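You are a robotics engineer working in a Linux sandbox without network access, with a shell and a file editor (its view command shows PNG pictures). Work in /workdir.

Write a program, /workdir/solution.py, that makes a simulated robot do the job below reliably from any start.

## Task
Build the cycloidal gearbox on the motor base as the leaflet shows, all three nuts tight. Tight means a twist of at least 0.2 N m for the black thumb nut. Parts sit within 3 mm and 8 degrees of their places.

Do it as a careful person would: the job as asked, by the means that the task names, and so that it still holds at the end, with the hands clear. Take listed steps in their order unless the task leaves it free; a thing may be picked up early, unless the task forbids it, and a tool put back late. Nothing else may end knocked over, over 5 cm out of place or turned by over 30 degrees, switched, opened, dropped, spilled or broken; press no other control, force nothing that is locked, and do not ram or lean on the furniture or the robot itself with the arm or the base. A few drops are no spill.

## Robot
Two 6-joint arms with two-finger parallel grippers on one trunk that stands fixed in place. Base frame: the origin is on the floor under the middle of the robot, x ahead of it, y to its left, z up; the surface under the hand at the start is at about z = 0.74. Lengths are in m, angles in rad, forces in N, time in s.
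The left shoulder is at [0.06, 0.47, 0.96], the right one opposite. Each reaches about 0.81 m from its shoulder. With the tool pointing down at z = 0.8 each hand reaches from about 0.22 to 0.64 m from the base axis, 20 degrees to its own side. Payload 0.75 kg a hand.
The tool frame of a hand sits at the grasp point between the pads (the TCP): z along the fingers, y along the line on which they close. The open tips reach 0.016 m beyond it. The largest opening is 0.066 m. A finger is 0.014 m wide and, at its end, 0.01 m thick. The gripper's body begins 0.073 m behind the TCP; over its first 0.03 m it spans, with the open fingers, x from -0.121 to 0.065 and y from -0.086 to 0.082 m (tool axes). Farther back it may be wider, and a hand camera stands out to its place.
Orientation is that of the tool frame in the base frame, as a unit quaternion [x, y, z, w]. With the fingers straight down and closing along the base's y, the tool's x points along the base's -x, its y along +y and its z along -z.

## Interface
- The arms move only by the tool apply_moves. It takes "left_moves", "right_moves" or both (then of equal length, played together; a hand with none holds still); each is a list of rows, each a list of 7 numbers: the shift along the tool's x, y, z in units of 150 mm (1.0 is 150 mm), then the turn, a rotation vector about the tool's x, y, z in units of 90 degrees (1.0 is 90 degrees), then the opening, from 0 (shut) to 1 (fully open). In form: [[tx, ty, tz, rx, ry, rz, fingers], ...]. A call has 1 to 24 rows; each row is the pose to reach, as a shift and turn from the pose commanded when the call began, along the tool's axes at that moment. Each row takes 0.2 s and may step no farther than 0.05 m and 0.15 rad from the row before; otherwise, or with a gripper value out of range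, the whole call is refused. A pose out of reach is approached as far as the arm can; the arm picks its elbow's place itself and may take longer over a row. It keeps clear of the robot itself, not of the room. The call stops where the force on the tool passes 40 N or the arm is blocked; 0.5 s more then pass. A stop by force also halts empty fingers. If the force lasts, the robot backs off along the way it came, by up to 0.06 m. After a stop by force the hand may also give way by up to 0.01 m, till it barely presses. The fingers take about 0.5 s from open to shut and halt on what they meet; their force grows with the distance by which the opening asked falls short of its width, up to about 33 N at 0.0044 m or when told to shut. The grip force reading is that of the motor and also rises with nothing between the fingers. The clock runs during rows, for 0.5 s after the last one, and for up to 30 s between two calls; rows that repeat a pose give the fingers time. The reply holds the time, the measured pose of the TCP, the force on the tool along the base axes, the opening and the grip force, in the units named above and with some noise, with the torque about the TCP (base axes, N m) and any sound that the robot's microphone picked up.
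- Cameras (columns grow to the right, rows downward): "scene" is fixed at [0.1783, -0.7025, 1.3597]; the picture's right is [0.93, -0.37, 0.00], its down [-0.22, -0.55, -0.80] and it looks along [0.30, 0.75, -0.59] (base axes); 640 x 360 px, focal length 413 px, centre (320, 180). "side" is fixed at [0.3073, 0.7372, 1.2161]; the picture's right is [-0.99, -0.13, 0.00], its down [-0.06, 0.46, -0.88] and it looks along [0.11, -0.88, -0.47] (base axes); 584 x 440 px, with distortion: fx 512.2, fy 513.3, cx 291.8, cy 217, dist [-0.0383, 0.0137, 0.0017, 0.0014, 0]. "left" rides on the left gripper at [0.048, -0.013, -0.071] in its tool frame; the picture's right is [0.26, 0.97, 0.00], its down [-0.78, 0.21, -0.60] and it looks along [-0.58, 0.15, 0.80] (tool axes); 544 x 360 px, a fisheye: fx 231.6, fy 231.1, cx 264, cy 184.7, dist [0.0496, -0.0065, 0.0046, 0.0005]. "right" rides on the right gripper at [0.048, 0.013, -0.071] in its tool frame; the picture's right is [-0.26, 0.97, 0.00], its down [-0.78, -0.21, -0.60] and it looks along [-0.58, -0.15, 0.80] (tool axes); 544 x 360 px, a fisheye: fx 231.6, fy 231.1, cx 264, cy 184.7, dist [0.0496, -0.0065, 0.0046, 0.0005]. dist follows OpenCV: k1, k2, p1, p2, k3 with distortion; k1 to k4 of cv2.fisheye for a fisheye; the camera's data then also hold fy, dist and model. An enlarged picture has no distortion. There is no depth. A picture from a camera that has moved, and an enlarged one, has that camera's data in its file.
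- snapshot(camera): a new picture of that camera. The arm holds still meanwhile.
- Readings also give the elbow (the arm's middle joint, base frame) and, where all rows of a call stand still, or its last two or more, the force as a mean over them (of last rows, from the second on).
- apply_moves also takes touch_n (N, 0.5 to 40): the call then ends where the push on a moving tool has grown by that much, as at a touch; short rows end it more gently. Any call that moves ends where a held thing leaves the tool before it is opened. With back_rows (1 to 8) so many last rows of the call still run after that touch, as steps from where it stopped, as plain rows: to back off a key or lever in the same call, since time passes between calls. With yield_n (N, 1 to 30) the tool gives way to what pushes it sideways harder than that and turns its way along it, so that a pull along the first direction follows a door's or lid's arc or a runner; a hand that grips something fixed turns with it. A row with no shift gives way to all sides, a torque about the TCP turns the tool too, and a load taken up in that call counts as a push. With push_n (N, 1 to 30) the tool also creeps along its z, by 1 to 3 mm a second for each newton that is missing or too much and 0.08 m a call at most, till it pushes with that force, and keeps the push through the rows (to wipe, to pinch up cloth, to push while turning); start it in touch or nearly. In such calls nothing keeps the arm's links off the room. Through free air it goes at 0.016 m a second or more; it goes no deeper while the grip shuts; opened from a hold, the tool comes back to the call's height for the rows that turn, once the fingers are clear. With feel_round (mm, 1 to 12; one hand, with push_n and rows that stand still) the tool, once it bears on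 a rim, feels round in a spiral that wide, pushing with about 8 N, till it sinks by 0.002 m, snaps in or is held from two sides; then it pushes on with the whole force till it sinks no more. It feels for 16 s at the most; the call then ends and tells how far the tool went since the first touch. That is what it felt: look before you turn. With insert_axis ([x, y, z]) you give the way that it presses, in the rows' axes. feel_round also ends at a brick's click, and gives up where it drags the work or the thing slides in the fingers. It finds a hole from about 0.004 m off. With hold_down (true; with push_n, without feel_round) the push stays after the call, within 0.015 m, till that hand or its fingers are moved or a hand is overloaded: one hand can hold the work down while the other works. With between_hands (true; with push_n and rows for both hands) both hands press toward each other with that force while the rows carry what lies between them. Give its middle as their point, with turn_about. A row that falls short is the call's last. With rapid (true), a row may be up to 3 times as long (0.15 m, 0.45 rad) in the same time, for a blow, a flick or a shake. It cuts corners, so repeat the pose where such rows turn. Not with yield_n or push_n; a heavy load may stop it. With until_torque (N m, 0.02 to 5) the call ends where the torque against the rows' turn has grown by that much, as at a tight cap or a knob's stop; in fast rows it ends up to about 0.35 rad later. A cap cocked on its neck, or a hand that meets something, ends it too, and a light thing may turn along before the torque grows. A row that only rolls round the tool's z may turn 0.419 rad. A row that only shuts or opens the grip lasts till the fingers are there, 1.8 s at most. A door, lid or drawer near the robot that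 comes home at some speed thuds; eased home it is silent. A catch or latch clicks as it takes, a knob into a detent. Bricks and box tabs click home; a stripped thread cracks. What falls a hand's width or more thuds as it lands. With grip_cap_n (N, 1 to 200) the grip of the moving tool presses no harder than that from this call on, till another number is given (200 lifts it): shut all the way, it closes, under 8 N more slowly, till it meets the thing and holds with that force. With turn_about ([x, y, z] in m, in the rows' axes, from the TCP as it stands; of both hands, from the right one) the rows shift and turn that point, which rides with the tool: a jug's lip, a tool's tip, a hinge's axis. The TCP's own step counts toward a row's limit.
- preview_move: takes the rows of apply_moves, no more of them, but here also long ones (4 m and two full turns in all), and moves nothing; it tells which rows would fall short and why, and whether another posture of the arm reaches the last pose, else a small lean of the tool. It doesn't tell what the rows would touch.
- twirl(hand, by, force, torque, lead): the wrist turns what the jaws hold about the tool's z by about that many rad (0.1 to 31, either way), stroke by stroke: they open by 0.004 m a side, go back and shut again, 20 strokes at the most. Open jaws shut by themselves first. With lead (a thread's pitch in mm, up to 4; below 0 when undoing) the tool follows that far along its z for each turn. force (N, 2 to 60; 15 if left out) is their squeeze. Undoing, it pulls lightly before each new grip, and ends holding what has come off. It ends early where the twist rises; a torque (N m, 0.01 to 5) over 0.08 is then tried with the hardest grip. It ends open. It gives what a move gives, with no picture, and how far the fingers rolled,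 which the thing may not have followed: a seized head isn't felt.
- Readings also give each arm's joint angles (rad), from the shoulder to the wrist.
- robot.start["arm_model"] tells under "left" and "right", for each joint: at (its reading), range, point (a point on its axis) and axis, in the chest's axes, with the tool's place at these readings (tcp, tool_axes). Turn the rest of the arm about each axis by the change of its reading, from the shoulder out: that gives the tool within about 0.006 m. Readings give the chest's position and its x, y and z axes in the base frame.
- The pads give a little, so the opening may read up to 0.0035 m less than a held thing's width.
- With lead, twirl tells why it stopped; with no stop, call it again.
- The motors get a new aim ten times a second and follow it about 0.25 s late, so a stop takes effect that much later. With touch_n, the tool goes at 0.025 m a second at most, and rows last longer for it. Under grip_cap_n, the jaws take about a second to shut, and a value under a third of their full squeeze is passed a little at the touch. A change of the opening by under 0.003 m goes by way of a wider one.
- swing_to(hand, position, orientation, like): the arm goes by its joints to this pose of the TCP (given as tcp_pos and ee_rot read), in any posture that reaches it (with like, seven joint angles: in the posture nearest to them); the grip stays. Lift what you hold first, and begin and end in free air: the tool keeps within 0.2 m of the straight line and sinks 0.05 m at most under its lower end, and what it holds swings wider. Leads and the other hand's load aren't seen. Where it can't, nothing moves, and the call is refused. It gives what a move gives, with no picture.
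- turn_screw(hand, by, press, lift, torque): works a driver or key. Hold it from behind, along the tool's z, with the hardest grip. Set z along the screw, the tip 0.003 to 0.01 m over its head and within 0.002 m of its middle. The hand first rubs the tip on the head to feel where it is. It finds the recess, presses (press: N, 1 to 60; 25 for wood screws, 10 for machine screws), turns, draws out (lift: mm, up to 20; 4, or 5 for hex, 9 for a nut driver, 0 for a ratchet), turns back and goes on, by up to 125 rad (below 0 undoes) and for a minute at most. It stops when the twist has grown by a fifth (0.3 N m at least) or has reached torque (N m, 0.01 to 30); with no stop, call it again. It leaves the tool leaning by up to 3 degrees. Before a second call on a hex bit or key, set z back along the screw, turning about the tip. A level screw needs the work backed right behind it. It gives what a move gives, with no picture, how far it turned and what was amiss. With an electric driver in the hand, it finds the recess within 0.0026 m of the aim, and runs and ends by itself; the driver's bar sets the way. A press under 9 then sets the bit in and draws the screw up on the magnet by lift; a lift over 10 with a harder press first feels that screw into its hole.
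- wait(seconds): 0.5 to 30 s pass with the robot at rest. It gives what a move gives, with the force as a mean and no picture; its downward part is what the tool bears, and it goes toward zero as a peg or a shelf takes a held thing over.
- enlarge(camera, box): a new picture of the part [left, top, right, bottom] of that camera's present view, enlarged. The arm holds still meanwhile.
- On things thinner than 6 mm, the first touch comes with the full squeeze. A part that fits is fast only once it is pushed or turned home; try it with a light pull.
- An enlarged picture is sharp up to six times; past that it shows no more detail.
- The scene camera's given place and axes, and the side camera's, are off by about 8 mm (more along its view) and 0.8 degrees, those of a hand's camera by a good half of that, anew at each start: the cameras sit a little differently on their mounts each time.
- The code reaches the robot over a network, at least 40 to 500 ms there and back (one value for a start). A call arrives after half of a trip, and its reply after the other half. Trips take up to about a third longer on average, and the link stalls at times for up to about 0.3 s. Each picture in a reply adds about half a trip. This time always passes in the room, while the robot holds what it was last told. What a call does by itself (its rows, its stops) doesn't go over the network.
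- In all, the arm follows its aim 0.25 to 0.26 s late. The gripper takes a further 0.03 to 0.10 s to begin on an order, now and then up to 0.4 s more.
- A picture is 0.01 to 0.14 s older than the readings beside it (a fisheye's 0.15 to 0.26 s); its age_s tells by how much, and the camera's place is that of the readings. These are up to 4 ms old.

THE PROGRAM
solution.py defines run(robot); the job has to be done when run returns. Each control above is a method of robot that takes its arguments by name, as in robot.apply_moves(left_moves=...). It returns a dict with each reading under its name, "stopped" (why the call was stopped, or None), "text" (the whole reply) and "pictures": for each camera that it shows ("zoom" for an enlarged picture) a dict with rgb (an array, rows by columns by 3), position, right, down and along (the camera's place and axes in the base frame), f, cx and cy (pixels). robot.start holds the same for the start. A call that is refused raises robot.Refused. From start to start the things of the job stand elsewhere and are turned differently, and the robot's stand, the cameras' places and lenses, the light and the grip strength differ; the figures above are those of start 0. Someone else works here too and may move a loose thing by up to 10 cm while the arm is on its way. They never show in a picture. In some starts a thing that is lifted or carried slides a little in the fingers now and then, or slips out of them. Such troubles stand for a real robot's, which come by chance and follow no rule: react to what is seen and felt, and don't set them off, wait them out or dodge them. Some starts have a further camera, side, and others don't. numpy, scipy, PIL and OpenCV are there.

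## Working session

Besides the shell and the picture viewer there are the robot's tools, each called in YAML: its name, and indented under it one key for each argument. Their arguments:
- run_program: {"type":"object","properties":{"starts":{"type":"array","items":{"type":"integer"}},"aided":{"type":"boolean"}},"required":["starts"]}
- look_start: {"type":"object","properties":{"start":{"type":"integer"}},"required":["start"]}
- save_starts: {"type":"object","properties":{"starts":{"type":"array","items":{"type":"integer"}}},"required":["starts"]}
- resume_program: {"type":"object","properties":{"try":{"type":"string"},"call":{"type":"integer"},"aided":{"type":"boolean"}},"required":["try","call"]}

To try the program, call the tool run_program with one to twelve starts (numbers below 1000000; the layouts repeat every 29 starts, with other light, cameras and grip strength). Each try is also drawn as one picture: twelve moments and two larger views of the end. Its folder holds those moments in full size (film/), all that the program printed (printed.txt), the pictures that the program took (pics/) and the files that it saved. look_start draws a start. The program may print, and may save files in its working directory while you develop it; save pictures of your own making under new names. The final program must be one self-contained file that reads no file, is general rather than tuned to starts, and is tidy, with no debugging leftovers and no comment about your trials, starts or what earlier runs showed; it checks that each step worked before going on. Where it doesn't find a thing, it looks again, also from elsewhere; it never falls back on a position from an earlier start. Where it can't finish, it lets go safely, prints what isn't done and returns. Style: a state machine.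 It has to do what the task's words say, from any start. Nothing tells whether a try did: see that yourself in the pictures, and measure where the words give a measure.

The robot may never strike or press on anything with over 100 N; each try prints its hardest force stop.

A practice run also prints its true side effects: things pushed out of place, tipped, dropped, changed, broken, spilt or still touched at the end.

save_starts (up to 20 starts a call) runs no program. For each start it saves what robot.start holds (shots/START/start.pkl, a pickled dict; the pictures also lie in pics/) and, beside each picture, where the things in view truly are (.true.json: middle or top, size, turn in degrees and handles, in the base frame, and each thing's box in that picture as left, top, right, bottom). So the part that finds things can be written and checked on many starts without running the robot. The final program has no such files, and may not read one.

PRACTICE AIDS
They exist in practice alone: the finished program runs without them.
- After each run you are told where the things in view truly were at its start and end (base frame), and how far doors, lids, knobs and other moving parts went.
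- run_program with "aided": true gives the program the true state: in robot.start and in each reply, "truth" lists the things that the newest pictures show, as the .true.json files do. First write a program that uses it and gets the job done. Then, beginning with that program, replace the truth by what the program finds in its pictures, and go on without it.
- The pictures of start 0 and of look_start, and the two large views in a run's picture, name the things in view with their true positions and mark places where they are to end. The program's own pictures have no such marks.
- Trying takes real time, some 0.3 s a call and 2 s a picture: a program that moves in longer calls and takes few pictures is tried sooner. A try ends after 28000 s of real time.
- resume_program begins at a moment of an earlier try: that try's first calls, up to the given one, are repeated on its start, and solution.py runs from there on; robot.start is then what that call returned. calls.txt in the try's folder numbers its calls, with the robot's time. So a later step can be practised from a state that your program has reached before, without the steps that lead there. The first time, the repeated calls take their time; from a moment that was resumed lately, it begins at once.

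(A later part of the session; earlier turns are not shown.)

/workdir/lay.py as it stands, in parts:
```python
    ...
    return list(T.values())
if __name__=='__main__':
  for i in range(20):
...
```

```bash
cd /workdir; d=$(ls -d runs/* | tail -1); cat $d/printed.txt; ls $d $d/pics
```

```text
1 left t 1.4 dt 1.0 cmd [0.36 0.33 1.  ] err mm [ 2.6 -4.8 -4.9] deg [0.4584 0.6875 0.    ] F [8.6, -4.8, 2.2] w 0.0663 None []
t: 1.4
left_tcp_pos: [0.3626, 0.3252, 0.9951]
left_ee_rot: [0.0, 1.0, 0.004, -0.006]
left_contact_force: [8.6, -4.8, 2.2]
left_ft_torque: [0.14, 0.22, 0.01]
left_width: 0.0663
left_gripper_force: 0.1
left_joint angles: [0.447, -0.045, 0.0, 1.843, 0.0, 1.36, 0.445]
left_elbow: [0.1007, 0.4529, 1.2632]
right_tcp_pos: [0.2796, -0.0764, 1.0574]
right_ee_rot: [-0.001, 1.0, -0.005, -0.003]
right_contact_force: [3.2, 5.7, 3.4]
right_ft_torque: [-0.18, 0.02, -0.01]
right_width: 0.0662
right_gripper_force: 0.0
right_joint angles: [1.061, 0.335, 0.0, 1.124, 0.0, 1.695, 1.059]
right_elbow: [0.1341, -0.3374, 1.2207]
left joints allow a turn about the tool's z of: [3.491, -2.618]
chest position: [-0.0001, 0.0, 0.9599]
chest axes: [[1.0, 0.0, 0.0], [0.0, 1.0, 0.0], [0.0, 0.0, 1.0]]
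2 right t 3.2 dt 1.1 cmd [ 0.405 -0.02   0.88 ] err mm [-2.6 -1.2  3.6] deg [0.1146 0.     0.1146] F [-12.5, -15.3, -2.3] w 0.0662 None []
3 shot right  dt 1.6 ['stopped', 'text', 'taken', 'truth', 'pictures']
4 shot right  dt 1.2 ['stopped', 'text', '2.99 times; it has an f, cx and cy of its own', 'truth', 'pictures']
5 right t 4.9 dt 0.7 cmd [ 0.405 -0.02   0.88 ] err mm [-1.7 -0.2  2.7] deg [ 0.2292 -0.1146  0.1146] F [-11.9, -14.9, -1.8] w 0.0662 None []
6 right t 5.7 dt 0.5 cmd [ 0.406 -0.02   0.88 ] err mm [-2.   0.3  3.4] deg [ 0.3438 -0.2292  0.1146] F [-13.3, -17.0, -2.7] w 0.0662 None []
7 right t 6.4 dt 0.8 cmd [ 0.407 -0.02   0.88 ] err mm [-2.  -0.2  2.7] deg [ 0.3438 -0.2292  0.1146] F [-13.9, -17.1, -1.8] w 0.0662 None []
8 right t 7.2 dt 0.5 cmd [ 0.409 -0.02   0.88 ] err mm [-2.4  0.3  2. ] deg [ 0.2292 -0.2292  0.1146] F [-14.2, -17.3, -3.0] w 0.0662 None []
9 right t 8.0 dt 0.5 cmd [ 0.411 -0.02   0.88 ] err mm [-1.7  0.2  2.9] deg [ 0.3438 -0.2292  0.1146] F [-13.6, -16.4, -1.9] w 0.0662 None []
10 right t 8.8 dt 0.5 cmd [ 0.409 -0.02   0.88 ] err mm [0.8 0.  3. ] deg [ 0.3438 -0.2292  0.1146] F [-6.5, -8.1, 0.6] w 0.0662 None []
11 right t 9.6 dt 0.5 cmd [ 0.407 -0.02   0.88 ] err mm [2.6 0.2 2.9] deg [ 0.3438 -0.2292  0.1146] F [0.7, -0.4, 2.5] w 0.0662 None []
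12 right t 10.4 dt 0.5 cmd [ 0.405 -0.02   0.88 ] err mm [ 1.2  0.8 -0.9] deg [0.     0.     0.2292] F [7.3, 9.5, 3.4] w 0.0662 None []
13 right t 11.2 dt 0.6 cmd [ 0.403 -0.02   0.88 ] err mm [ 0.8 -0.9 -6.9] deg [-0.4584  0.4584  0.2292] F [10.3, 13.5, 1.5] w 0.0662 None []
14 right t 12.0 dt 0.9 cmd [ 0.401 -0.02   0.88 ] err mm [ 1.5  0.2 -7.1] deg [-0.4584  0.4584  0.2292] F [9.9, 12.8, 1.4] w 0.0662 None []
15 right t 12.8 dt 0.5 cmd [ 0.405 -0.02   0.88 ] err mm [-2.   0.3 -6.2] deg [-0.4584  0.3438  0.2292] F [-10.0, -11.9, -3.7] w 0.0662 None []
16 right t 13.6 dt 0.6 cmd [ 0.405 -0.018  0.88 ] err mm [-0.4  0.  -0.6] deg [0.     0.     0.2292] F [-12.3, -15.7, -3.1] w 0.0662 None []
17 right t 14.4 dt 0.5 cmd [ 0.405 -0.016  0.88 ] err mm [ 0.9 -0.2  2.4] deg [ 0.2292 -0.1146  0.2292] F [-13.3, -18.0, -2.4] w 0.0662 None []
18 right t 15.2 dt 0.5 cmd [ 0.405 -0.02   0.88 ] err mm [-0.4  2.1 -3.8] deg [-0.2292  0.2292  0.2292] F [7.7, 12.1, 2.1] w 0.0662 None []
19 right t 16.0 dt 0.5 cmd [ 0.405 -0.02   0.878] err mm [-0.3  1.5 -4.6] deg [-0.2292  0.2292  0.1146] F [8.1, 12.0, 3.1] w 0.0662 None []
20 right t 16.8 dt 0.5 cmd [ 0.405 -0.02   0.882] err mm [-0.5  1.  -8.7] deg [-0.2292  0.3438  0.1146] F [7.8, 8.9, -0.7] w 0.0662 None []
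21 right t 17.6 dt 0.9 cmd [ 0.405 -0.02   0.885] err mm [ -2.1  -0.8 -11.5] deg [-0.8021  0.6875  0.1146] F [-5.3, -5.9, -3.2] w 0.0662 None []
22 right t 18.3 dt 0.5 cmd [ 0.405 -0.02   0.88 ] err mm [-1.4  0.  -6.7] deg [-0.5729  0.4584  0.1146] F [5.1, 7.1, 0.6] w 0.0662 None []
23 right t 19.3 dt 0.7 cmd [ 0.455 -0.02   0.87 ] err mm [-31.2   0.6   8.6] deg [  0.1135 -10.5366  -0.0172] F [-8.0, -10.0, -0.6] w 0.0662 None []
24 shot right  dt 1.5 
25 shot right  dt 1.1 
26 right t 20.8 dt 0.7 cmd [ 0.455 -0.02   0.9  ] err mm [-37.7  -0.7 -10.7] deg [-1.1469 -9.0607  0.1147] F [12.4, 18.0, -0.6] w 0.0662 None []
27 right t 22.2 dt 0.8 cmd [ 0.407 -0.147  0.9  ] err mm [-37.1   1.9 -13.8] deg [-0.4587 -9.5177  0.    ] F [7.4, 8.7, -1.0] w 0.0662 None []
28 right t 23.4 dt 1.0 cmd [ 0.437 -0.147  0.8  ] err mm [-25.5   0.4   4.9] deg [  0.3443 -10.0983  -0.2295] F [-8.1, -7.3, 0.9] w 0.0662 None []
29 shot right nut dt 1.5 
30 shot right nut dt 1.1 
31 right t 25.1 dt 0.7 cmd [ 0.437 -0.147  0.9  ] err mm [-40.   -3.4 -12.4] deg [-1.0322 -9.175  -0.1147] F [-1.3, -0.2, -6.0] w 0.0662 None []
32 right t 26.7 dt 0.9 cmd [ 0.553 -0.266  0.9  ] err mm [-41.5   3.2  23.2] deg [  0.5737 -10.3265   0.    ] F [-10.5, -5.1, -2.2] w 0.0662 None []
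33 right t 27.9 dt 0.7 cmd [ 0.583 -0.266  0.8  ] err mm [-25.6   1.3  32.5] deg [ 0.4591 -9.8699  0.    ] F [-11.9, -4.7, 1.2] w 0.0662 None []
34 shot right cover dt 1.6 
35 shot right cover dt 1.0 
36 right t 29.3 dt 0.8 cmd [ 0.583 -0.266  0.9  ] err mm [-38.8  -2.7   8.8] deg [-0.3442 -8.1467 -0.2295] F [-0.8, -1.0, -6.5] w 0.0662 None []
37 right t 31.5 dt 1.3 cmd [ 0.307 -0.178  0.9  ] err mm [-31.3  -0.5 -23.5] deg [-0.459  -9.9841 -0.1148] F [5.1, 8.8, -1.6] w 0.0662 None []
38 right t 32.7 dt 0.7 cmd [ 0.337 -0.178  0.8  ] err mm [-20.5  -2.4 -10.9] deg [  0.3442 -10.4407  -0.2295] F [-5.8, -6.4, 1.9] w 0.0662 None []
39 shot right roller dt 1.4 
40 shot right roller dt 1.1 
41 right t 34.1 dt 0.8 cmd [ 0.337 -0.178  0.9  ] err mm [-37.5  -4.5 -26.4] deg [-0.9182 -9.7555 -0.1148] F [-0.8, -1.4, -6.2] w 0.0662 None []
42 right t 36.2 dt 1.4 cmd [0.54  0.023 0.9  ] err mm [-78.6 -35.1  15.5] deg [  0.2295 -10.4407   0.    ] F [-9.3, -11.3, -0.6] w 0.0662 None []
43 right t 37.0 dt 0.5 cmd [0.57  0.023 0.8  ] err mm [-102.3  -35.8  104.7] deg [  0.2295 -10.4407  -0.1147] F [-7.1, -8.9, -0.6] w 0.0662 None []
44 shot right cam dt 1.4 
45 shot right cam dt 1.0 
46 right t 38.1 dt 0.6 cmd [0.57  0.023 0.95 ] err mm [-105.5  -39.3  -46.1] deg [-0.8027 -9.5176 -0.1147] F [1.7, 1.8, -2.2] w 0.0662 None []
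47 right t 41.1 dt 1.4 cmd [ 0.35 -0.3   1.  ] err mm [-112.8  -32.8  -71.5] deg [  0.5736 -10.5547   0.1147] F [4.7, 5.8, -0.1] w 0.0662 None []
48 left t 42.3 dt 1.0 cmd [0.36 0.33 0.9 ] err mm [ 1.8 -4.   6.4] deg [-0.4584 -0.8021  0.    ] F [1.1, -0.5, 4.2] w 0.0663 None []
49 left t 44.7 dt 1.2 cmd [0.571 0.144 0.9  ] err mm [-12.4  11.8   7.7] deg [-0.4584 -0.5729 -0.1146] F [-10.2, 7.5, -1.5] w 0.0663 None []
50 left t 45.7 dt 0.6 cmd [0.571 0.144 0.83 ] err mm [-17.5  14.5 -22.5] deg [1.3748 2.406  0.    ] F [20.3, -13.3, -4.1] w 0.0663 None []
51 shot left disc dt 1.4 
52 shot left disc dt 1.2 
53 left t 47.1 dt 0.7 cmd [0.571 0.144 0.9  ] err mm [-12.3  11.    5.9] deg [-0.4584 -0.5729 -0.1146] F [-9.1, 6.4, -0.1] w 0.0663 None []
54 left t 48.1 dt 1.0 cmd [0.585 0.218 0.9  ] err mm [-15.8   8.4 -20.3] deg [1.0312 2.1769 0.2291] F [21.1, -8.9, -0.2] w 0.0663 None []
55 left t 49.1 dt 0.6 cmd [0.585 0.218 0.83 ] err mm [-17.6   9.9  -5.8] deg [0.2292 0.573  0.2292] F [10.0, -3.4, 0.4] w 0.0663 None []
56 shot left flange dt 1.3 
57 shot left flange dt 0.9 
runs/004_start0:
calls.txt
film
film.png
log.pkl
pics
printed.txt
solution.py

runs/004_start0/pics:
000_left.json
000_left.png
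000_right.json
000_right.png
000_scene.json
000_scene.png
000_side.json
000_side.png
003_right.json
003_right.png
004_zoom.json
004_zoom.png
027_right.json
027_right.png
028_zoom.json
028_zoom.png
033_right.json
033_right.png
034_zoom.json
034_zoom.png
039_right.json
039_right.png
040_zoom.json
040_zoom.png
044_right.json
044_right.png
045_zoom.json
045_zoom.png
050_right.json
050_right.png
051_zoom.json
051_zoom.png
058_left.json
058_left.png
059_zoom.json
059_zoom.png
064_left.json
064_left.png
065_zoom.json
065_zoom.png
```

```bash
cd /workdir; cat > mont.py <<'EOF'
import cv2, numpy as np, sys
def mont(files,out='/workdir/pics/m.png',cols=3,size=None):
    ims=[cv2.imread(f) if isinstance(f,str) else f for f in files]
    if size: ims=[cv2.resize(i,(size,int(i.shape[0]*size/i.shape[1])),interpolation=cv2.INTER_AREA) for i in ims]
    h=max(i.shape[0] for i in ims); w=max(i.shape[1] for i in ims)
    rows=(len(ims)+cols-1)//cols
    M=np.zeros((rows*h,cols*w,3),np.uint8)
    for k,i in enumerate(ims):
        M[k//cols*h:k//cols*h+i.shape[0],k%cols*w:k%cols*w+i.shape[1]]=i
        if isinstance(files[k],str): cv2.putText(M,files[k].split('/')[-1][:-4],(k%cols*w+3,k//cols*h+14),0,0.45,(0,255,255),1)
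    cv2.imwrite(out,M)
if __name__=='__main__':
    mont(sys.argv[3:],cols=int(sys.argv[1]),size=int(sys.argv[2]) or None)
EOF
cd runs/004_start0/pics; python3 /workdir/mont.py 3 0 003_right.png 004_zoom.png 028_zoom.png 034_zoom.png 040_zoom.png 045_zoom.png 051_zoom.png 059_zoom.png 065_zoom.png; cat 004_zoom.json; cat ../calls.txt | head
```

```text
{"position": [0.3558, -0.0082, 0.9534], "right": [0.255, 0.9669, 0.0029], "down": [0.7745, -0.2059, 0.5982], "along": [0.579, -0.1503, -0.8014], "f": 693.4, "cx": 271.8, "cy": 429.0, "age_s": 0.241}1 1.4 s apply_moves
2 3.2 s apply_moves
3 3.3 s snapshot
4 3.4 s enlarge
5 4.9 s apply_moves
6 5.7 s apply_moves
7 6.4 s apply_moves
8 7.2 s apply_moves
9 8.0 s apply_moves
10 8.8 s apply_moves
```

View /workdir/pics/m.png

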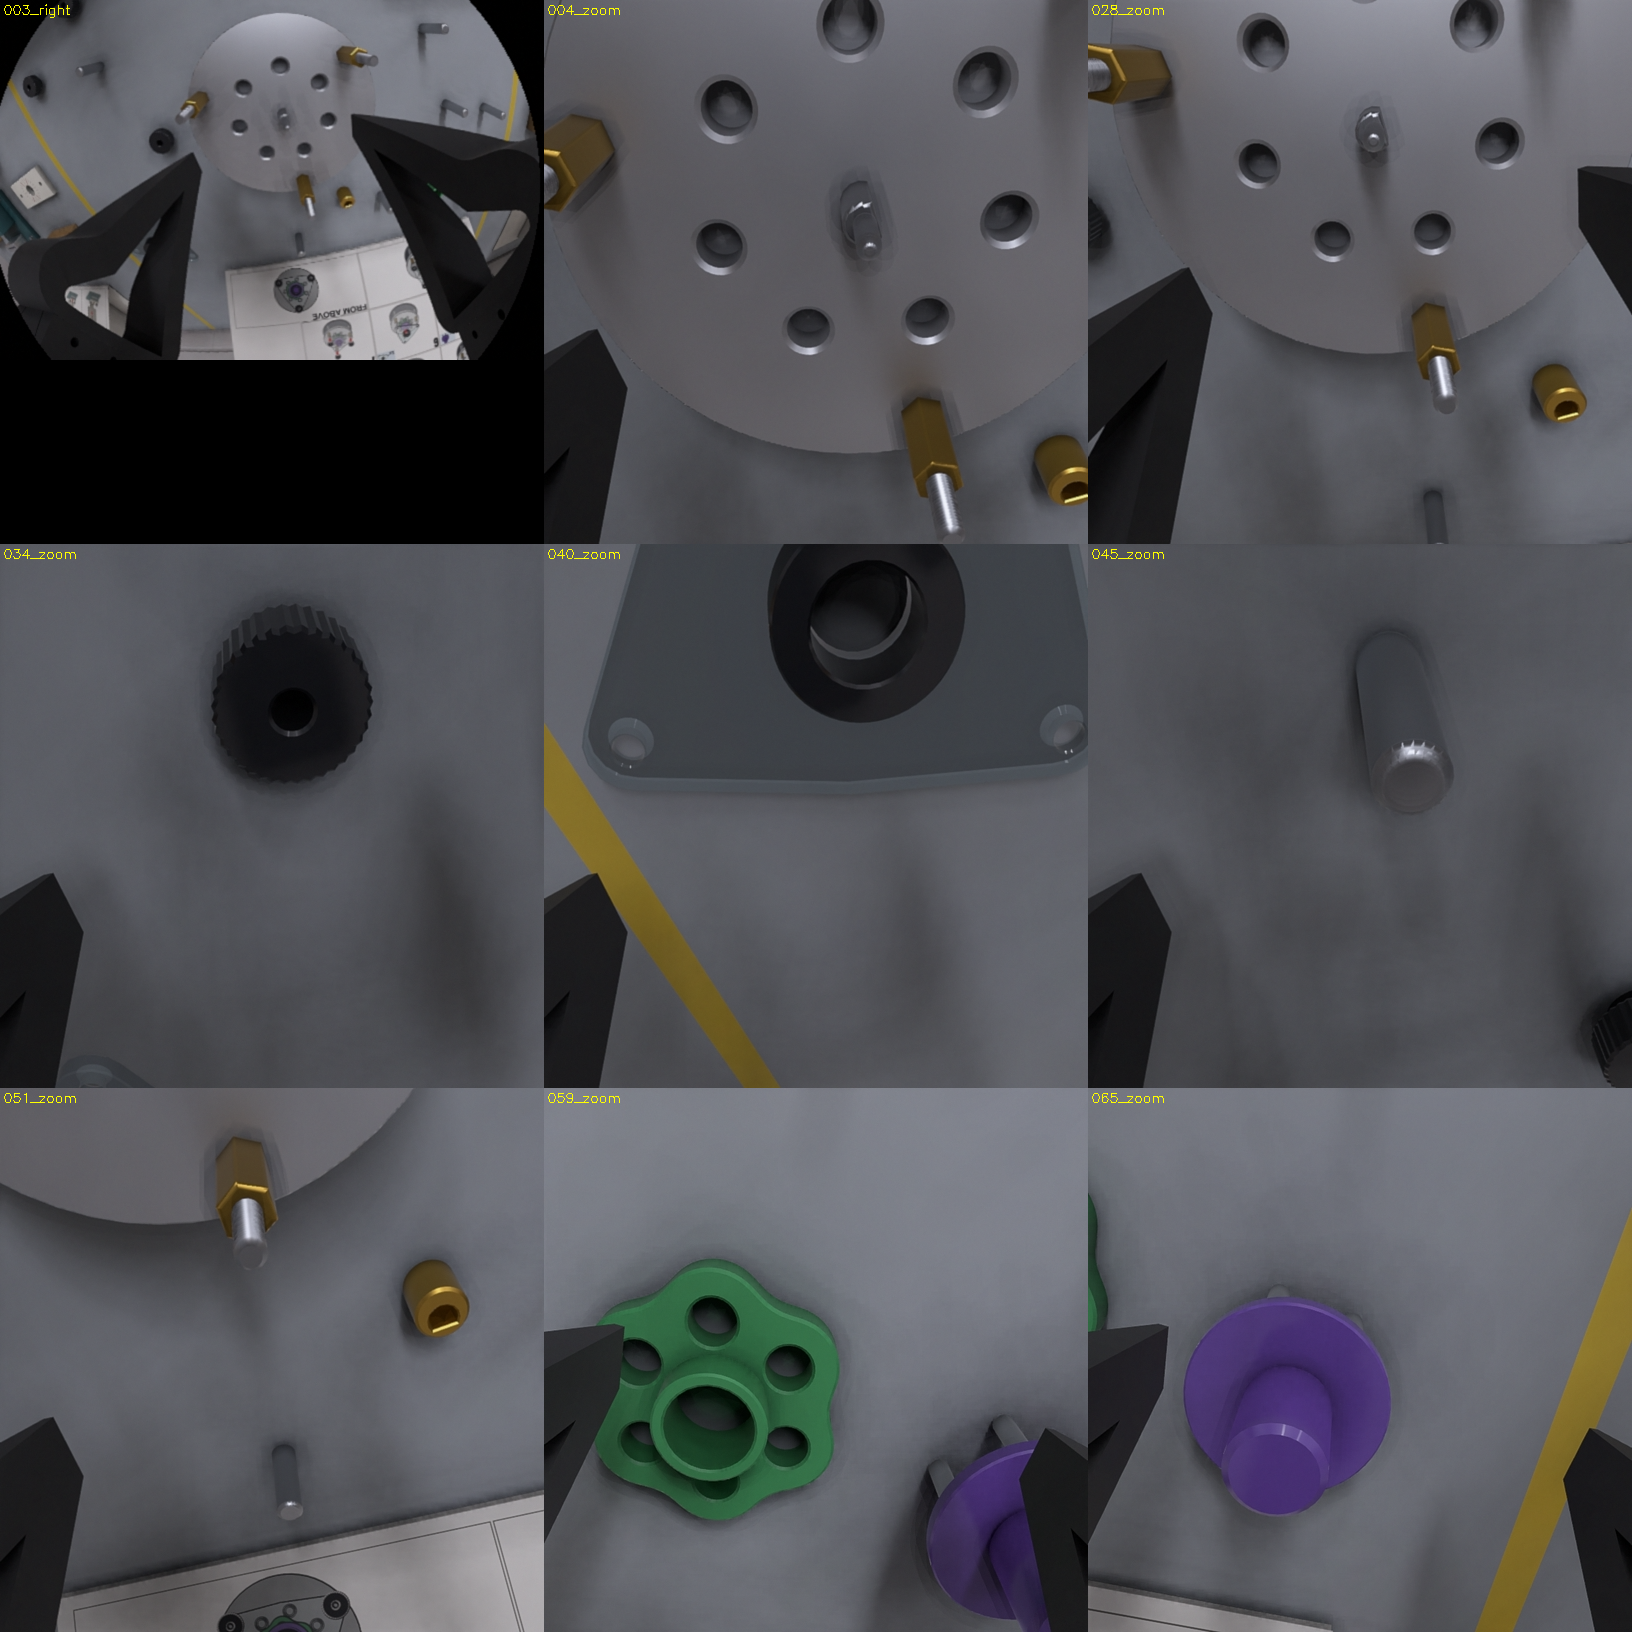

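```bash
cd /workdir; cat > kin.py <<'EOF'
import numpy as np
from scipy.spatial.transform import Rotation as Rot
def Rx(a):
    c,s=np.cos(a),np.sin(a); return np.array([[1,0,0],[0,c,-s],[0,s,c]])
def Ry(a):
    c,s=np.cos(a),np.sin(a); return np.array([[c,0,s],[0,1,0],[-s,0,c]])
def Rz(a):
    c,s=np.cos(a),np.sin(a); return np.array([[c,-s,0],[s,c,0],[0,0,1]])
SIDE={'left':1,'right':-1}
UP=np.array([0.05955,0,0.3]); FORE=0.3; HAND=0.1998
def shoulder(h): return np.array([0.06,0.47*SIDE[h],0.96])
# canonical joints: yaw about +z, pitch, elbow, roll, pitch, roll (all in right-arm sign)
def canon(h,q7):
    q=np.array(q7,float)[[0,1,3,4,5,6]]
    if h=='left': q=q*[-1,1,1,-1,1,-1]
    return q
def frames(h,q,par=(0.05955,0.3,0.3,0.1998)):
    R0=Rz(q[0]); R1=R0@Ry(q[1]); R2=R1@Ry(q[2]); R3=R2@Rz(q[3]); R4=R3@Ry(q[4]); R5=R4@Rz(q[5])
    s=shoulder(h); e=s+R1@[par[0],0,par[1]]; w=e+R2[:,2]*par[2]; p=w+R5[:,2]*par[3]
    return p,R5,np.array([s,s,e,w,w,w]),np.array([R0[:,2],R1[:,1],R2[:,1],R3[:,2],R4[:,1],R5[:,2]])
def fk(h,q): return frames(h,q)[:2]
def jac(h,q):
    p,R,o,a=frames(h,q); return np.vstack([np.cross(a,p-o).T,a.T])
def ik(h,p,R,ref=None):
    w=p-R[:,2]*HAND-shoulder(h); q0=np.arctan2(w[1],w[0]); r=np.hypot(w[0],w[1]); d=np.linalg.norm(w)
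    L=np.hypot(UP[0],UP[2]); a0=np.arctan2(UP[0],UP[2])
    c=(d*d-L*L-FORE**2)/(2*L*FORE)
    if abs(c)>1: return None
    b=np.arccos(c); q1=np.arctan2(r,w[2])-np.arctan2(FORE*np.sin(b),L+FORE*np.cos(b))-a0; q2=b+a0
    M=(Rz(q0)@Ry(q1+q2)).T@R
    q4=np.arccos(np.clip(M[2,2],-1,1)); q3=np.arctan2(M[1,2],M[0,2]); q5=np.arctan2(M[2,1],-M[2,0])
    return np.array([q0,q1,q2,q3,q4,q5])
EOF
python3 - <<'EOF'
from kin import *
import pickle
np.set_printoptions(suppress=True,precision=4,linewidth=200)
for i in range(6):
  s=pickle.load(open(f'shots/{i}/start.pkl','rb'))
  for h in SIDE:
    m=s['arm_model'][h]; q=canon(h,m['at']); p,R=fk(h,q)
    print(h,(p-[0,0,0.96]-m['tcp'])*1e3,Rot.from_matrix(R@np.array(m['tool_axes'])).as_rotvec(), (p-s[h+'_tcp_pos'])*1e3, ik(h,p,R)-q)
L=pickle.load(open('runs/004_start0/log.pkl','rb'))
for l in L:
    h=l['cam'];s=l['state'];q=canon(h,s[h+'_joint angles']);p,R=fk(h,q);c=l['pic']
    Rc=np.array([c['right'],c['down'],c['along']]).T
    print(h,q,(p-s[h+'_tcp_pos'])*1e3,R.T@(c['position']-p),Rot.from_matrix(R.T@Rc).as_rotvec())
print((R.T@Rc).T)
EOF
```

```text
left [-0.1193  0.018  -0.0924] [-0.      0.0008 -0.0008] [-0.0193  0.118   0.0076] [-0.  0. -0. -0.  0. -0.]
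right [-0.0312  0.0056 -0.0196] [-0.0001  0.0009  0.0008] [-0.0312  0.2056 -0.2196] [-0. -0.  0.  0.  0.  0.]
left [-0.0434  0.0517 -0.0537] [-0.      0.0008 -0.0006] [ 0.0566  0.0517 -0.1537] [ 0.  0. -0.  0.  0.  0.]
right [-0.0691 -0.0428 -0.0434] [0.     0.0009 0.0008] [ 0.0309  0.2572 -0.0434] [-0. -0.  0. -0.  0. -0.]
left [-0.0628 -0.0402 -0.0106] [ 0.      0.0008 -0.0009] [-0.2628  0.2598  0.0894] [-0.  0.  0.  0.  0. -0.]
right [-0.1234  0.038  -0.1117] [-0.0001  0.0008  0.0009] [-0.1234  0.338  -0.1117] [ 0.  0. -0. -0.  0.  0.]
left [-0.0531  0.0451 -0.0702] [ 0.0001  0.0008 -0.0007] [-0.2531  0.1451 -0.1702] [ 0.  0. -0. -0.  0.  0.]
right [-0.0325  0.0588 -0.0352] [0.0001 0.0007 0.0008] [-0.1325 -0.0412  0.0648] [-0.  0.  0. -0. -0. -0.]
left [-0.0171  0.0344 -0.0346] [ 0.      0.0008 -0.0007] [-0.3171  0.2344  0.0654] [ 0. -0. -0. -0.  0. -0.]
right [-0.0929 -0.0398 -0.0816] [0.     0.0009 0.0007] [-0.1929  0.2602 -0.0816] [-0.  0. -0.  0.  0. -0.]
left [-0.064  -0.033  -0.0437] [-0.0001  0.0006 -0.0008] [-0.064   0.067   0.0563] [ 0. -0.  0.  0. -0.  0.]
right [-0.0634  0.0329 -0.0733] [0.0001 0.0006 0.0008] [-0.1634  0.1329 -0.0733] [-0. -0.  0.  0.  0. -0.]
right [0.918 0.855 0.81  0.002 1.475 0.916] [ 0.1289 -0.1761  0.3122] [ 0.0469  0.0133 -0.0698] [-0.4509 -0.5851  1.7596]
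right [0.918 0.855 0.81  0.002 1.475 0.916] [ 0.1289 -0.1761  0.3122] [ 0.0467  0.0134 -0.0694] [-0.4508 -0.585   1.7594]
right [0.86  1.131 0.297 0.093 1.789 0.878] [-0.041 -0.309 -0.461] [ 0.0473  0.0127 -0.0712] [-0.451  -0.5836  1.7589]
right [0.86  1.131 0.297 0.093 1.789 0.878] [-0.041 -0.309 -0.461] [ 0.0473  0.0127 -0.0713] [-0.4509 -0.5831  1.759 ]
right [ 0.794  0.567  1.646 -0.168  0.81   0.908] [-0.2487 -0.572  -0.2833] [ 0.047   0.0126 -0.0697] [-0.4529 -0.5835  1.7581]
right [ 0.794  0.567  1.646 -0.168  0.81   0.908] [-0.2487 -0.572  -0.2833] [ 0.0469  0.0126 -0.0697] [-0.4531 -0.5835  1.7581]
right [ 0.414  0.677  1.33  -0.073  0.974  0.45 ] [0.3616 0.2483 0.4505] [ 0.0468  0.0122 -0.0694] [-0.4478 -0.5846  1.7592]
right [ 0.414  0.677  1.33  -0.073  0.974  0.45 ] [0.3616 0.2483 0.4505] [ 0.0464  0.0125 -0.0692] [-0.4491 -0.5848  1.7593]
right [ 0.918  0.391  2.049 -0.248  0.602  1.119] [-0.2625 -0.2093 -0.157 ] [ 0.0466  0.0126 -0.0699] [-0.4503 -0.584   1.7596]
right [ 0.918  0.391  2.049 -0.248  0.602  1.119] [-0.2625 -0.2093 -0.157 ] [ 0.0466  0.0126 -0.0695] [-0.4505 -0.5839  1.7594]
right [ 0.888  1.093  0.29  -0.138  1.641  0.871] [-0.5324 -0.0145 -0.1844] [ 0.0469  0.0123 -0.0702] [-0.4507 -0.5847  1.7596]
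right [ 0.888  1.093  0.29  -0.138  1.641  0.871] [-0.5324 -0.0145 -0.1844] [ 0.0469  0.0124 -0.0703] [-0.4509 -0.5847  1.7597]
left [-0.562  1.11   0.572 -0.002  1.508 -0.562] [ 0.1823  0.1376 -0.2983] [ 0.0488 -0.0127 -0.071 ] [-0.5449 -0.4215  1.2641]
left [-0.562  1.11   0.572 -0.002  1.508 -0.562] [ 0.1823  0.1376 -0.2983] [ 0.0479 -0.0133 -0.074 ] [-0.5461 -0.4338  1.2602]
left [-0.445  0.911  0.906 -0.002  1.335 -0.447] [ 0.0707 -0.3449 -0.2707] [ 0.049  -0.0122 -0.0695] [-0.544  -0.418   1.2639]
left [-0.445  0.911  0.906 -0.002  1.335 -0.447] [ 0.0707 -0.3449 -0.2707] [ 0.0493 -0.0122 -0.069 ] [-0.5445 -0.4177  1.2643]
[[ 0.2562  0.9666 -0.0009]
 [-0.7758  0.2051 -0.5967]
 [-0.5766  0.1537  0.8024]]
```

```bash
cd /workdir; cat > xlib2.py <<'EOF'
import pickle, time
np.set_printoptions(suppress=True,precision=4,linewidth=200)
DOWN=np.diag([-1.,1,-1])
LOG=[]
MOVES=[]
def mount(h):
    s=SIDE[h]
    r=np.array([0.2575*s,0.9663,0]); a=np.array([-0.5775,0.1539*s,0.8017]); a/=np.linalg.norm(a); r-=a*(a@r); r/=np.linalg.norm(r)
    return np.array([0.048,-0.013*s,-0.071]),np.array([r,np.cross(a,r),a]).T
def fish(P):
    P=np.atleast_2d(P); r=np.hypot(P[:,0],P[:,1]); t=np.arctan2(r,P[:,2]); t=t*(1+.0496*t**2-.0065*t**4+.0046*t**6+.0005*t**8)/np.maximum(r,1e-9)
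    return np.c_[264+231.6*t*P[:,0],184.7+231.1*t*P[:,1]]
def ori(yaw,tilt,spin=0): return Rz(yaw)@Ry(-tilt)@DOWN@Rz(spin)
def radial(h,p): d=np.array(p)-shoulder(h); return np.arctan2(d[1],d[0])
class X:
    def __init__(s,robot):
        s.r=robot; s.last=robot.start; s.n=0
        s.cmd={h:s.pose(h) for h in('left','right')}; s.op={'left':1.,'right':1.}
    def pose(s,h):
        return np.array(s.last[h+'_tcp_pos']),Rot.from_quat(s.last[h+'_ee_rot']).as_matrix()
    def q(s,h): return canon(h,s.last[h+'_joint angles'])
    def call(s,name,**k):
        t=time.time(); r=getattr(s.r,name)(**k); s.n+=1
        if 'left_tcp_pos' in r: s.last=r
        s.dt=time.time()-t
        return r
    def note(s,h,r,kind):
        p,R=s.cmd[h]; pm,Rm=s.pose(h)
        MOVES.append(dict(n=s.n,h=h,kind=kind,cmd=s.cmd[h],state={k:v for k,v in s.last.items() if k not in('pictures','text','truth')}))
        qc=ik(h,p,R)
        print(s.n,kind,h,'t',r['t'],'dt %.1f'%s.dt,'cmd',p,'err',(pm-p)*1e3,'dq',None if qc is None else (s.q(h)-qc)*1e3,'F',r[h+'_contact_force'],'w',r[h+'_width'],r['stopped'])
    def go(s,h,p,R,op=None,step=0.04,astep=0.14,hold=0,**k):
        if op is not None: s.op[h]=op
        p=np.array(p,float)
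        while True:
            p0,R0=s.cmd[h]
            d=R0.T@(p-p0); w=Rot.from_matrix(R0.T@R).as_rotvec()
            n=max(1,int(np.ceil(max(np.linalg.norm(d)/step,np.linalg.norm(w)/astep))))
            m=min(n,24-hold)
            rows=[list(d*i/n/0.15)+list(w*i/n/(np.pi/2))+[s.op[h]] for i in range(1,m+1)]
            rows+=[rows[-1]]*hold
            r=s.call('apply_moves',**{h+'_moves':rows},**k)
            s.cmd[h]=(p0+R0@d*m/n,R0@Rot.from_rotvec(w*m/n).as_matrix())
            if m==n or r['stopped']: break
        s.note(h,r,'go')
        return r
    def goq(s,h,q1,op=None,hold=0,speed=1.0,**k):
        if op is not None: s.op[h]=op
        q0=ik(h,*s.cmd[h]); 
        for j in (3,5): q0[j]+=2*np.pi*np.round((s.q(h)[j]-q0[j])/2/np.pi)
        P=[fk(h,q0+(q1-q0)*u) for u in np.linspace(0,1,21)]
        n=max(1,int(np.ceil(20/speed*max(max(np.linalg.norm(a[0]-b[0])/0.045,Rot.from_matrix(a[1].T@b[1]).magnitude()/0.14) for a,b in zip(P,P[1:])))))
        P=[fk(h,q0+(q1-q0)*i/n) for i in range(1,n+1)]; P+=[P[-1]]*hold
        for i in range(0,len(P),24):
            p0,R0=s.cmd[h]
            rows=[list(R0.T@(p-p0)/0.15)+list(Rot.from_matrix(R0.T@R).as_rotvec()/(np.pi/2))+[s.op[h]] for p,R in P[i:i+24]]
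            r=s.call('apply_moves',**{h+'_moves':rows},**k); s.cmd[h]=P[i:i+24][-1]
        s.note(h,r,'goq')
        return r
    def wait(s,h,t=0.5):
        r=s.call('wait',seconds=t); s.note(h,r,'wait'); return r
    def box(s,h,P,rad):
        p,R=s.pose(h); t,M=mount(h); c=(R@M).T@(np.array(P)-p-R@t); u=fish(c)[0]; k=235*rad/np.linalg.norm(c)
        return [int(max(0,u[0]-k)),int(max(0,u[1]-k)),int(min(544,u[0]+k)),int(min(360,u[1]+k))]
    def shot(s,cam,box=None,tag=''):
        r=s.call('enlarge',camera=cam,box=box) if box else s.call('snapshot',camera=cam)
        pic=list(r['pictures'].values())[0]
        LOG.append(dict(tag=tag,cam=cam,box=box,pic=pic,n=s.n,cmd=dict(s.cmd),state={k:v for k,v in s.last.items() if k not in('pictures','text')},truth=r.get('truth')))
        return pic
    def save(s): pickle.dump((LOG,MOVES),open('log.pkl','wb'))
EOF
cat kin.py xlib2.py > solution.py; cat >> solution.py <<'EOF'
def run(robot):
    x=X(robot); rng=np.random.default_rng(1)
    T=[t for t in robot.start['truth'] if t['name']=='motor base'][0]
    B=np.array(T['centre'][:2]+[0.80])
    park={h:ik(h,np.array([0.30,0.38*SIDE[h],1.05]),ori(-0.3*SIDE[h],0)) for h in SIDE}
    x.goq('left',park['left'])
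    for h in ['right','left']:
        k=0
        while k<22:
            p=B+[rng.uniform(-.16,.03),rng.uniform(-.03,.2)*SIDE[h],rng.uniform(0.085,0.2)]
            if k%2: p=B+[rng.uniform(-.04,.03),rng.uniform(-.03,.04)*SIDE[h],rng.uniform(0.085,0.11)]
            R=ori(radial(h,p)+rng.uniform(-.5,.5),rng.uniform(-0.1,0.5),rng.uniform(-1.3,1.3))
            q=ik(h,p,R)
            if q is None or q[2]<0.45 or q[4]<0.4: continue
            t,M=mount(h); c=(R@M).T@(B-p-R@t); u=fish(c)[0]
            if abs(u[0]-264)>55 or not 80<u[1]<200: continue
            k+=1
            x.goq(h,q,hold=1); x.wait(h)
            x.shot(h,x.box(h,B,0.075),'cal')
            if k in(4,9):
                for j in range(6):
                    for sg in (1,-1):
                        d=np.zeros(6); d[j]=0.05*sg
                        x.goq(h,q+d); x.goq(h,q,hold=2)
                        x.shot(h,x.box(h,B,0.075),'hys%d%+d'%(j,sg))
        x.goq(h,park[h])
    x.save()
EOF
```

```text
(no output)
```

run_program:
  starts: [0]
  aided: true

```text
start 0: the program ran to its end; ended at 270 s after 279 calls; force stops 0; side effects: none; picture: runs/005_start0/film.png
truly, at the start (base frame, m): brass cam middle [0.54, 0.023, 0.751], turned -177.0 degrees; steel roller middle [0.558, 0.071, 0.758], turned 154.0 degrees; steel roller middle [0.594, -0.047, 0.758], turned -143.0 degrees; steel roller middle [0.372, 0.137, 0.758], turned 85.0 degrees; steel roller middle [0.263, 0.263, 0.758], turned 33.0 degrees; steel roller middle [0.471, 0.227, 0.758], turned -117.0 degrees; steel roller middle [0.456, 0.162, 0.758], turned 78.0 degrees; steel roller middle [0.307, -0.178, 0.758], turned 161.0 degrees; green lobed disc middle [0.571, 0.144, 0.751], turned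 97.0 degrees; purple output flange middle [0.585, 0.218, 0.768], turned 169.0 degrees; clear cover middle [0.553, -0.266, 0.75], turned -169.0 degrees; black thumb nut middle [0.274, -0.278, 0.748], turned -58.0 degrees; black thumb nut middle [0.232, -0.179, 0.748], turned 15.0 degrees; black thumb nut middle [0.407, -0.147, 0.748], turned 166.0 degrees; roller holder middle [0.29, 0.17, 0.749], turned -90.0 degrees; motor base middle [0.405, -0.02, 0.795], turned -90.0 degrees
truly, at the end (base frame, m): brass cam middle [0.54, 0.023, 0.751], turned -177.0 degrees; steel roller middle [0.558, 0.071, 0.758], turned 154.0 degrees; steel roller middle [0.594, -0.047, 0.758], turned -143.0 degrees; steel roller middle [0.372, 0.137, 0.758], turned 85.0 degrees; steel roller middle [0.263, 0.263, 0.758], turned 33.0 degrees; steel roller middle [0.471, 0.227, 0.758], turned -117.0 degrees; steel roller middle [0.456, 0.162, 0.758], turned 78.0 degrees; steel roller middle [0.307, -0.178, 0.758], turned 161.0 degrees; green lobed disc middle [0.571, 0.144, 0.751], turned 97.0 degrees; purple output flange middle [0.585, 0.218, 0.768], turned 169.0 degrees; clear cover middle [0.553, -0.266, 0.75], turned -169.0 degrees; black thumb nut middle [0.274, -0.278, 0.748], turned -58.0 degrees; black thumb nut middle [0.232, -0.179, 0.748], turned 15.0 degrees; black thumb nut middle [0.407, -0.147, 0.748], turned 166.0 degrees; bend scale middle [0.514, -0.44, 0.845], turned -90.0 degrees; blue lock pin middle [0.281, 0.458, 0.755], turned -90.0 degrees
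259 wait left t 241.0 dt 0.6 cmd [ 0.403  -0.0063  0.8995] err [ -0.0385   1.6792 -19.0485] dq [ -0.9608  39.5604 -14.6179   7.145   10.7338   0.3442] F [7.9, -10.9, -1.6] w 0.0663 None
261 goq left t 244.3 dt 1.6 cmd [0.3034 0.0299 0.9069] err [  2.2633   2.994  -13.805 ] dq [ 3.1726 29.7565 -1.5766  6.8922  4.7588  0.8515] F [5.6, -11.1, -1.4] w 0.0663 None
262 wait left t 245.4 dt 0.6 cmd [0.3034 0.0299 0.9069] err [  2.0633   3.094  -13.805 ] dq [ 3.1726 27.7565 -1.5766  6.8922  4.7588  0.8515] F [6.0, -10.1, -0.8] w 0.0663 None
264 goq left t 248.5 dt 1.5 cmd [0.433  0.0086 0.8852] err [0.7667 0.2577 3.0554] dq [-1.6218 -3.513  -1.8524 11.1895  2.159  -5.8202] F [-11.0, 13.2, -1.6] w 0.0663 None
265 wait left t 249.6 dt 1.0 cmd [0.433  0.0086 0.8852] err [0.9667 0.1577 3.1554] dq [-1.6218 -3.513  -3.8524 11.1895  4.159  -5.8202] F [-10.5, 11.9, -1.3] w 0.0663 None
267 goq left t 254.1 dt 2.2 cmd [ 0.3405 -0.0322  0.9924] err [ 2.3755  0.1155 -8.7554] dq [  3.1004  22.8803 -12.3474   2.4739   8.0608  10.695 ] F [-4.9, 11.0, -5.3] w 0.0663 None
268 wait left t 255.2 dt 0.6 cmd [ 0.3405 -0.0322  0.9924] err [ 2.3755  0.0155 -8.3554] dq [  3.1004  20.8803 -14.3474   2.4739   8.0608  10.695 ] F [-6.0, 10.2, -4.5] w 0.0663 None
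270 goq left t 257.9 dt 1.4 cmd [0.4147 0.0097 0.8888] err [  0.6259   1.4387 -19.8739] dq [ -0.5266  43.1733 -17.9265   8.9649   8.551   -6.2733] F [11.4, -13.4, -0.7] w 0.0663 None
271 wait left t 259.0 dt 0.6 cmd [0.4147 0.0097 0.8888] err [  0.6259   1.5387 -19.6739] dq [ -0.5266  43.1733 -15.9265   8.9649   8.551   -6.2733] F [11.2, -13.2, -1.8] w 0.0663 None
273 goq left t 260.7 dt 0.8 cmd [0.2863 0.0258 0.8994] err [  0.367   -0.4724 -12.3198] dq [ -2.4704  35.7479 -17.8877   8.8352  15.0554  -8.9259] F [6.0, -11.2, -1.0] w 0.0663 None
274 wait left t 261.8 dt 0.7 cmd [0.2863 0.0258 0.8994] err [  0.267   -0.4724 -12.3198] dq [ -2.4704  33.7479 -17.8877   8.8352  15.0554  -8.9259] F [5.7, -10.5, -1.7] w 0.0663 None
276 goq left t 265.4 dt 1.7 cmd [0.3677 0.0038 0.891 ] err [-0.823   0.1266  1.3997] dq [ -4.6238  -5.5815   4.6941   9.9593  -2.7024 -10.7547] F [-8.4, 11.2, -0.8] w 0.0663 None
277 wait left t 266.4 dt 0.6 cmd [0.3677 0.0038 0.891 ] err [-0.723   0.0266  1.4997] dq [ -4.6238  -3.5815   2.6941   9.9593  -0.7024 -10.7547] F [-6.9, 10.1, -2.4] w 0.0663 None
279 goq left t 270.4 dt 2.1 cmd [0.3  0.38 1.05] err [ 4.3 -2.4 -2.7] dq [  4.7707  19.3312  -8.3356 -10.      -9.5882  13.7707] F [7.2, -3.5, 2.0] w 0.0663 None
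```

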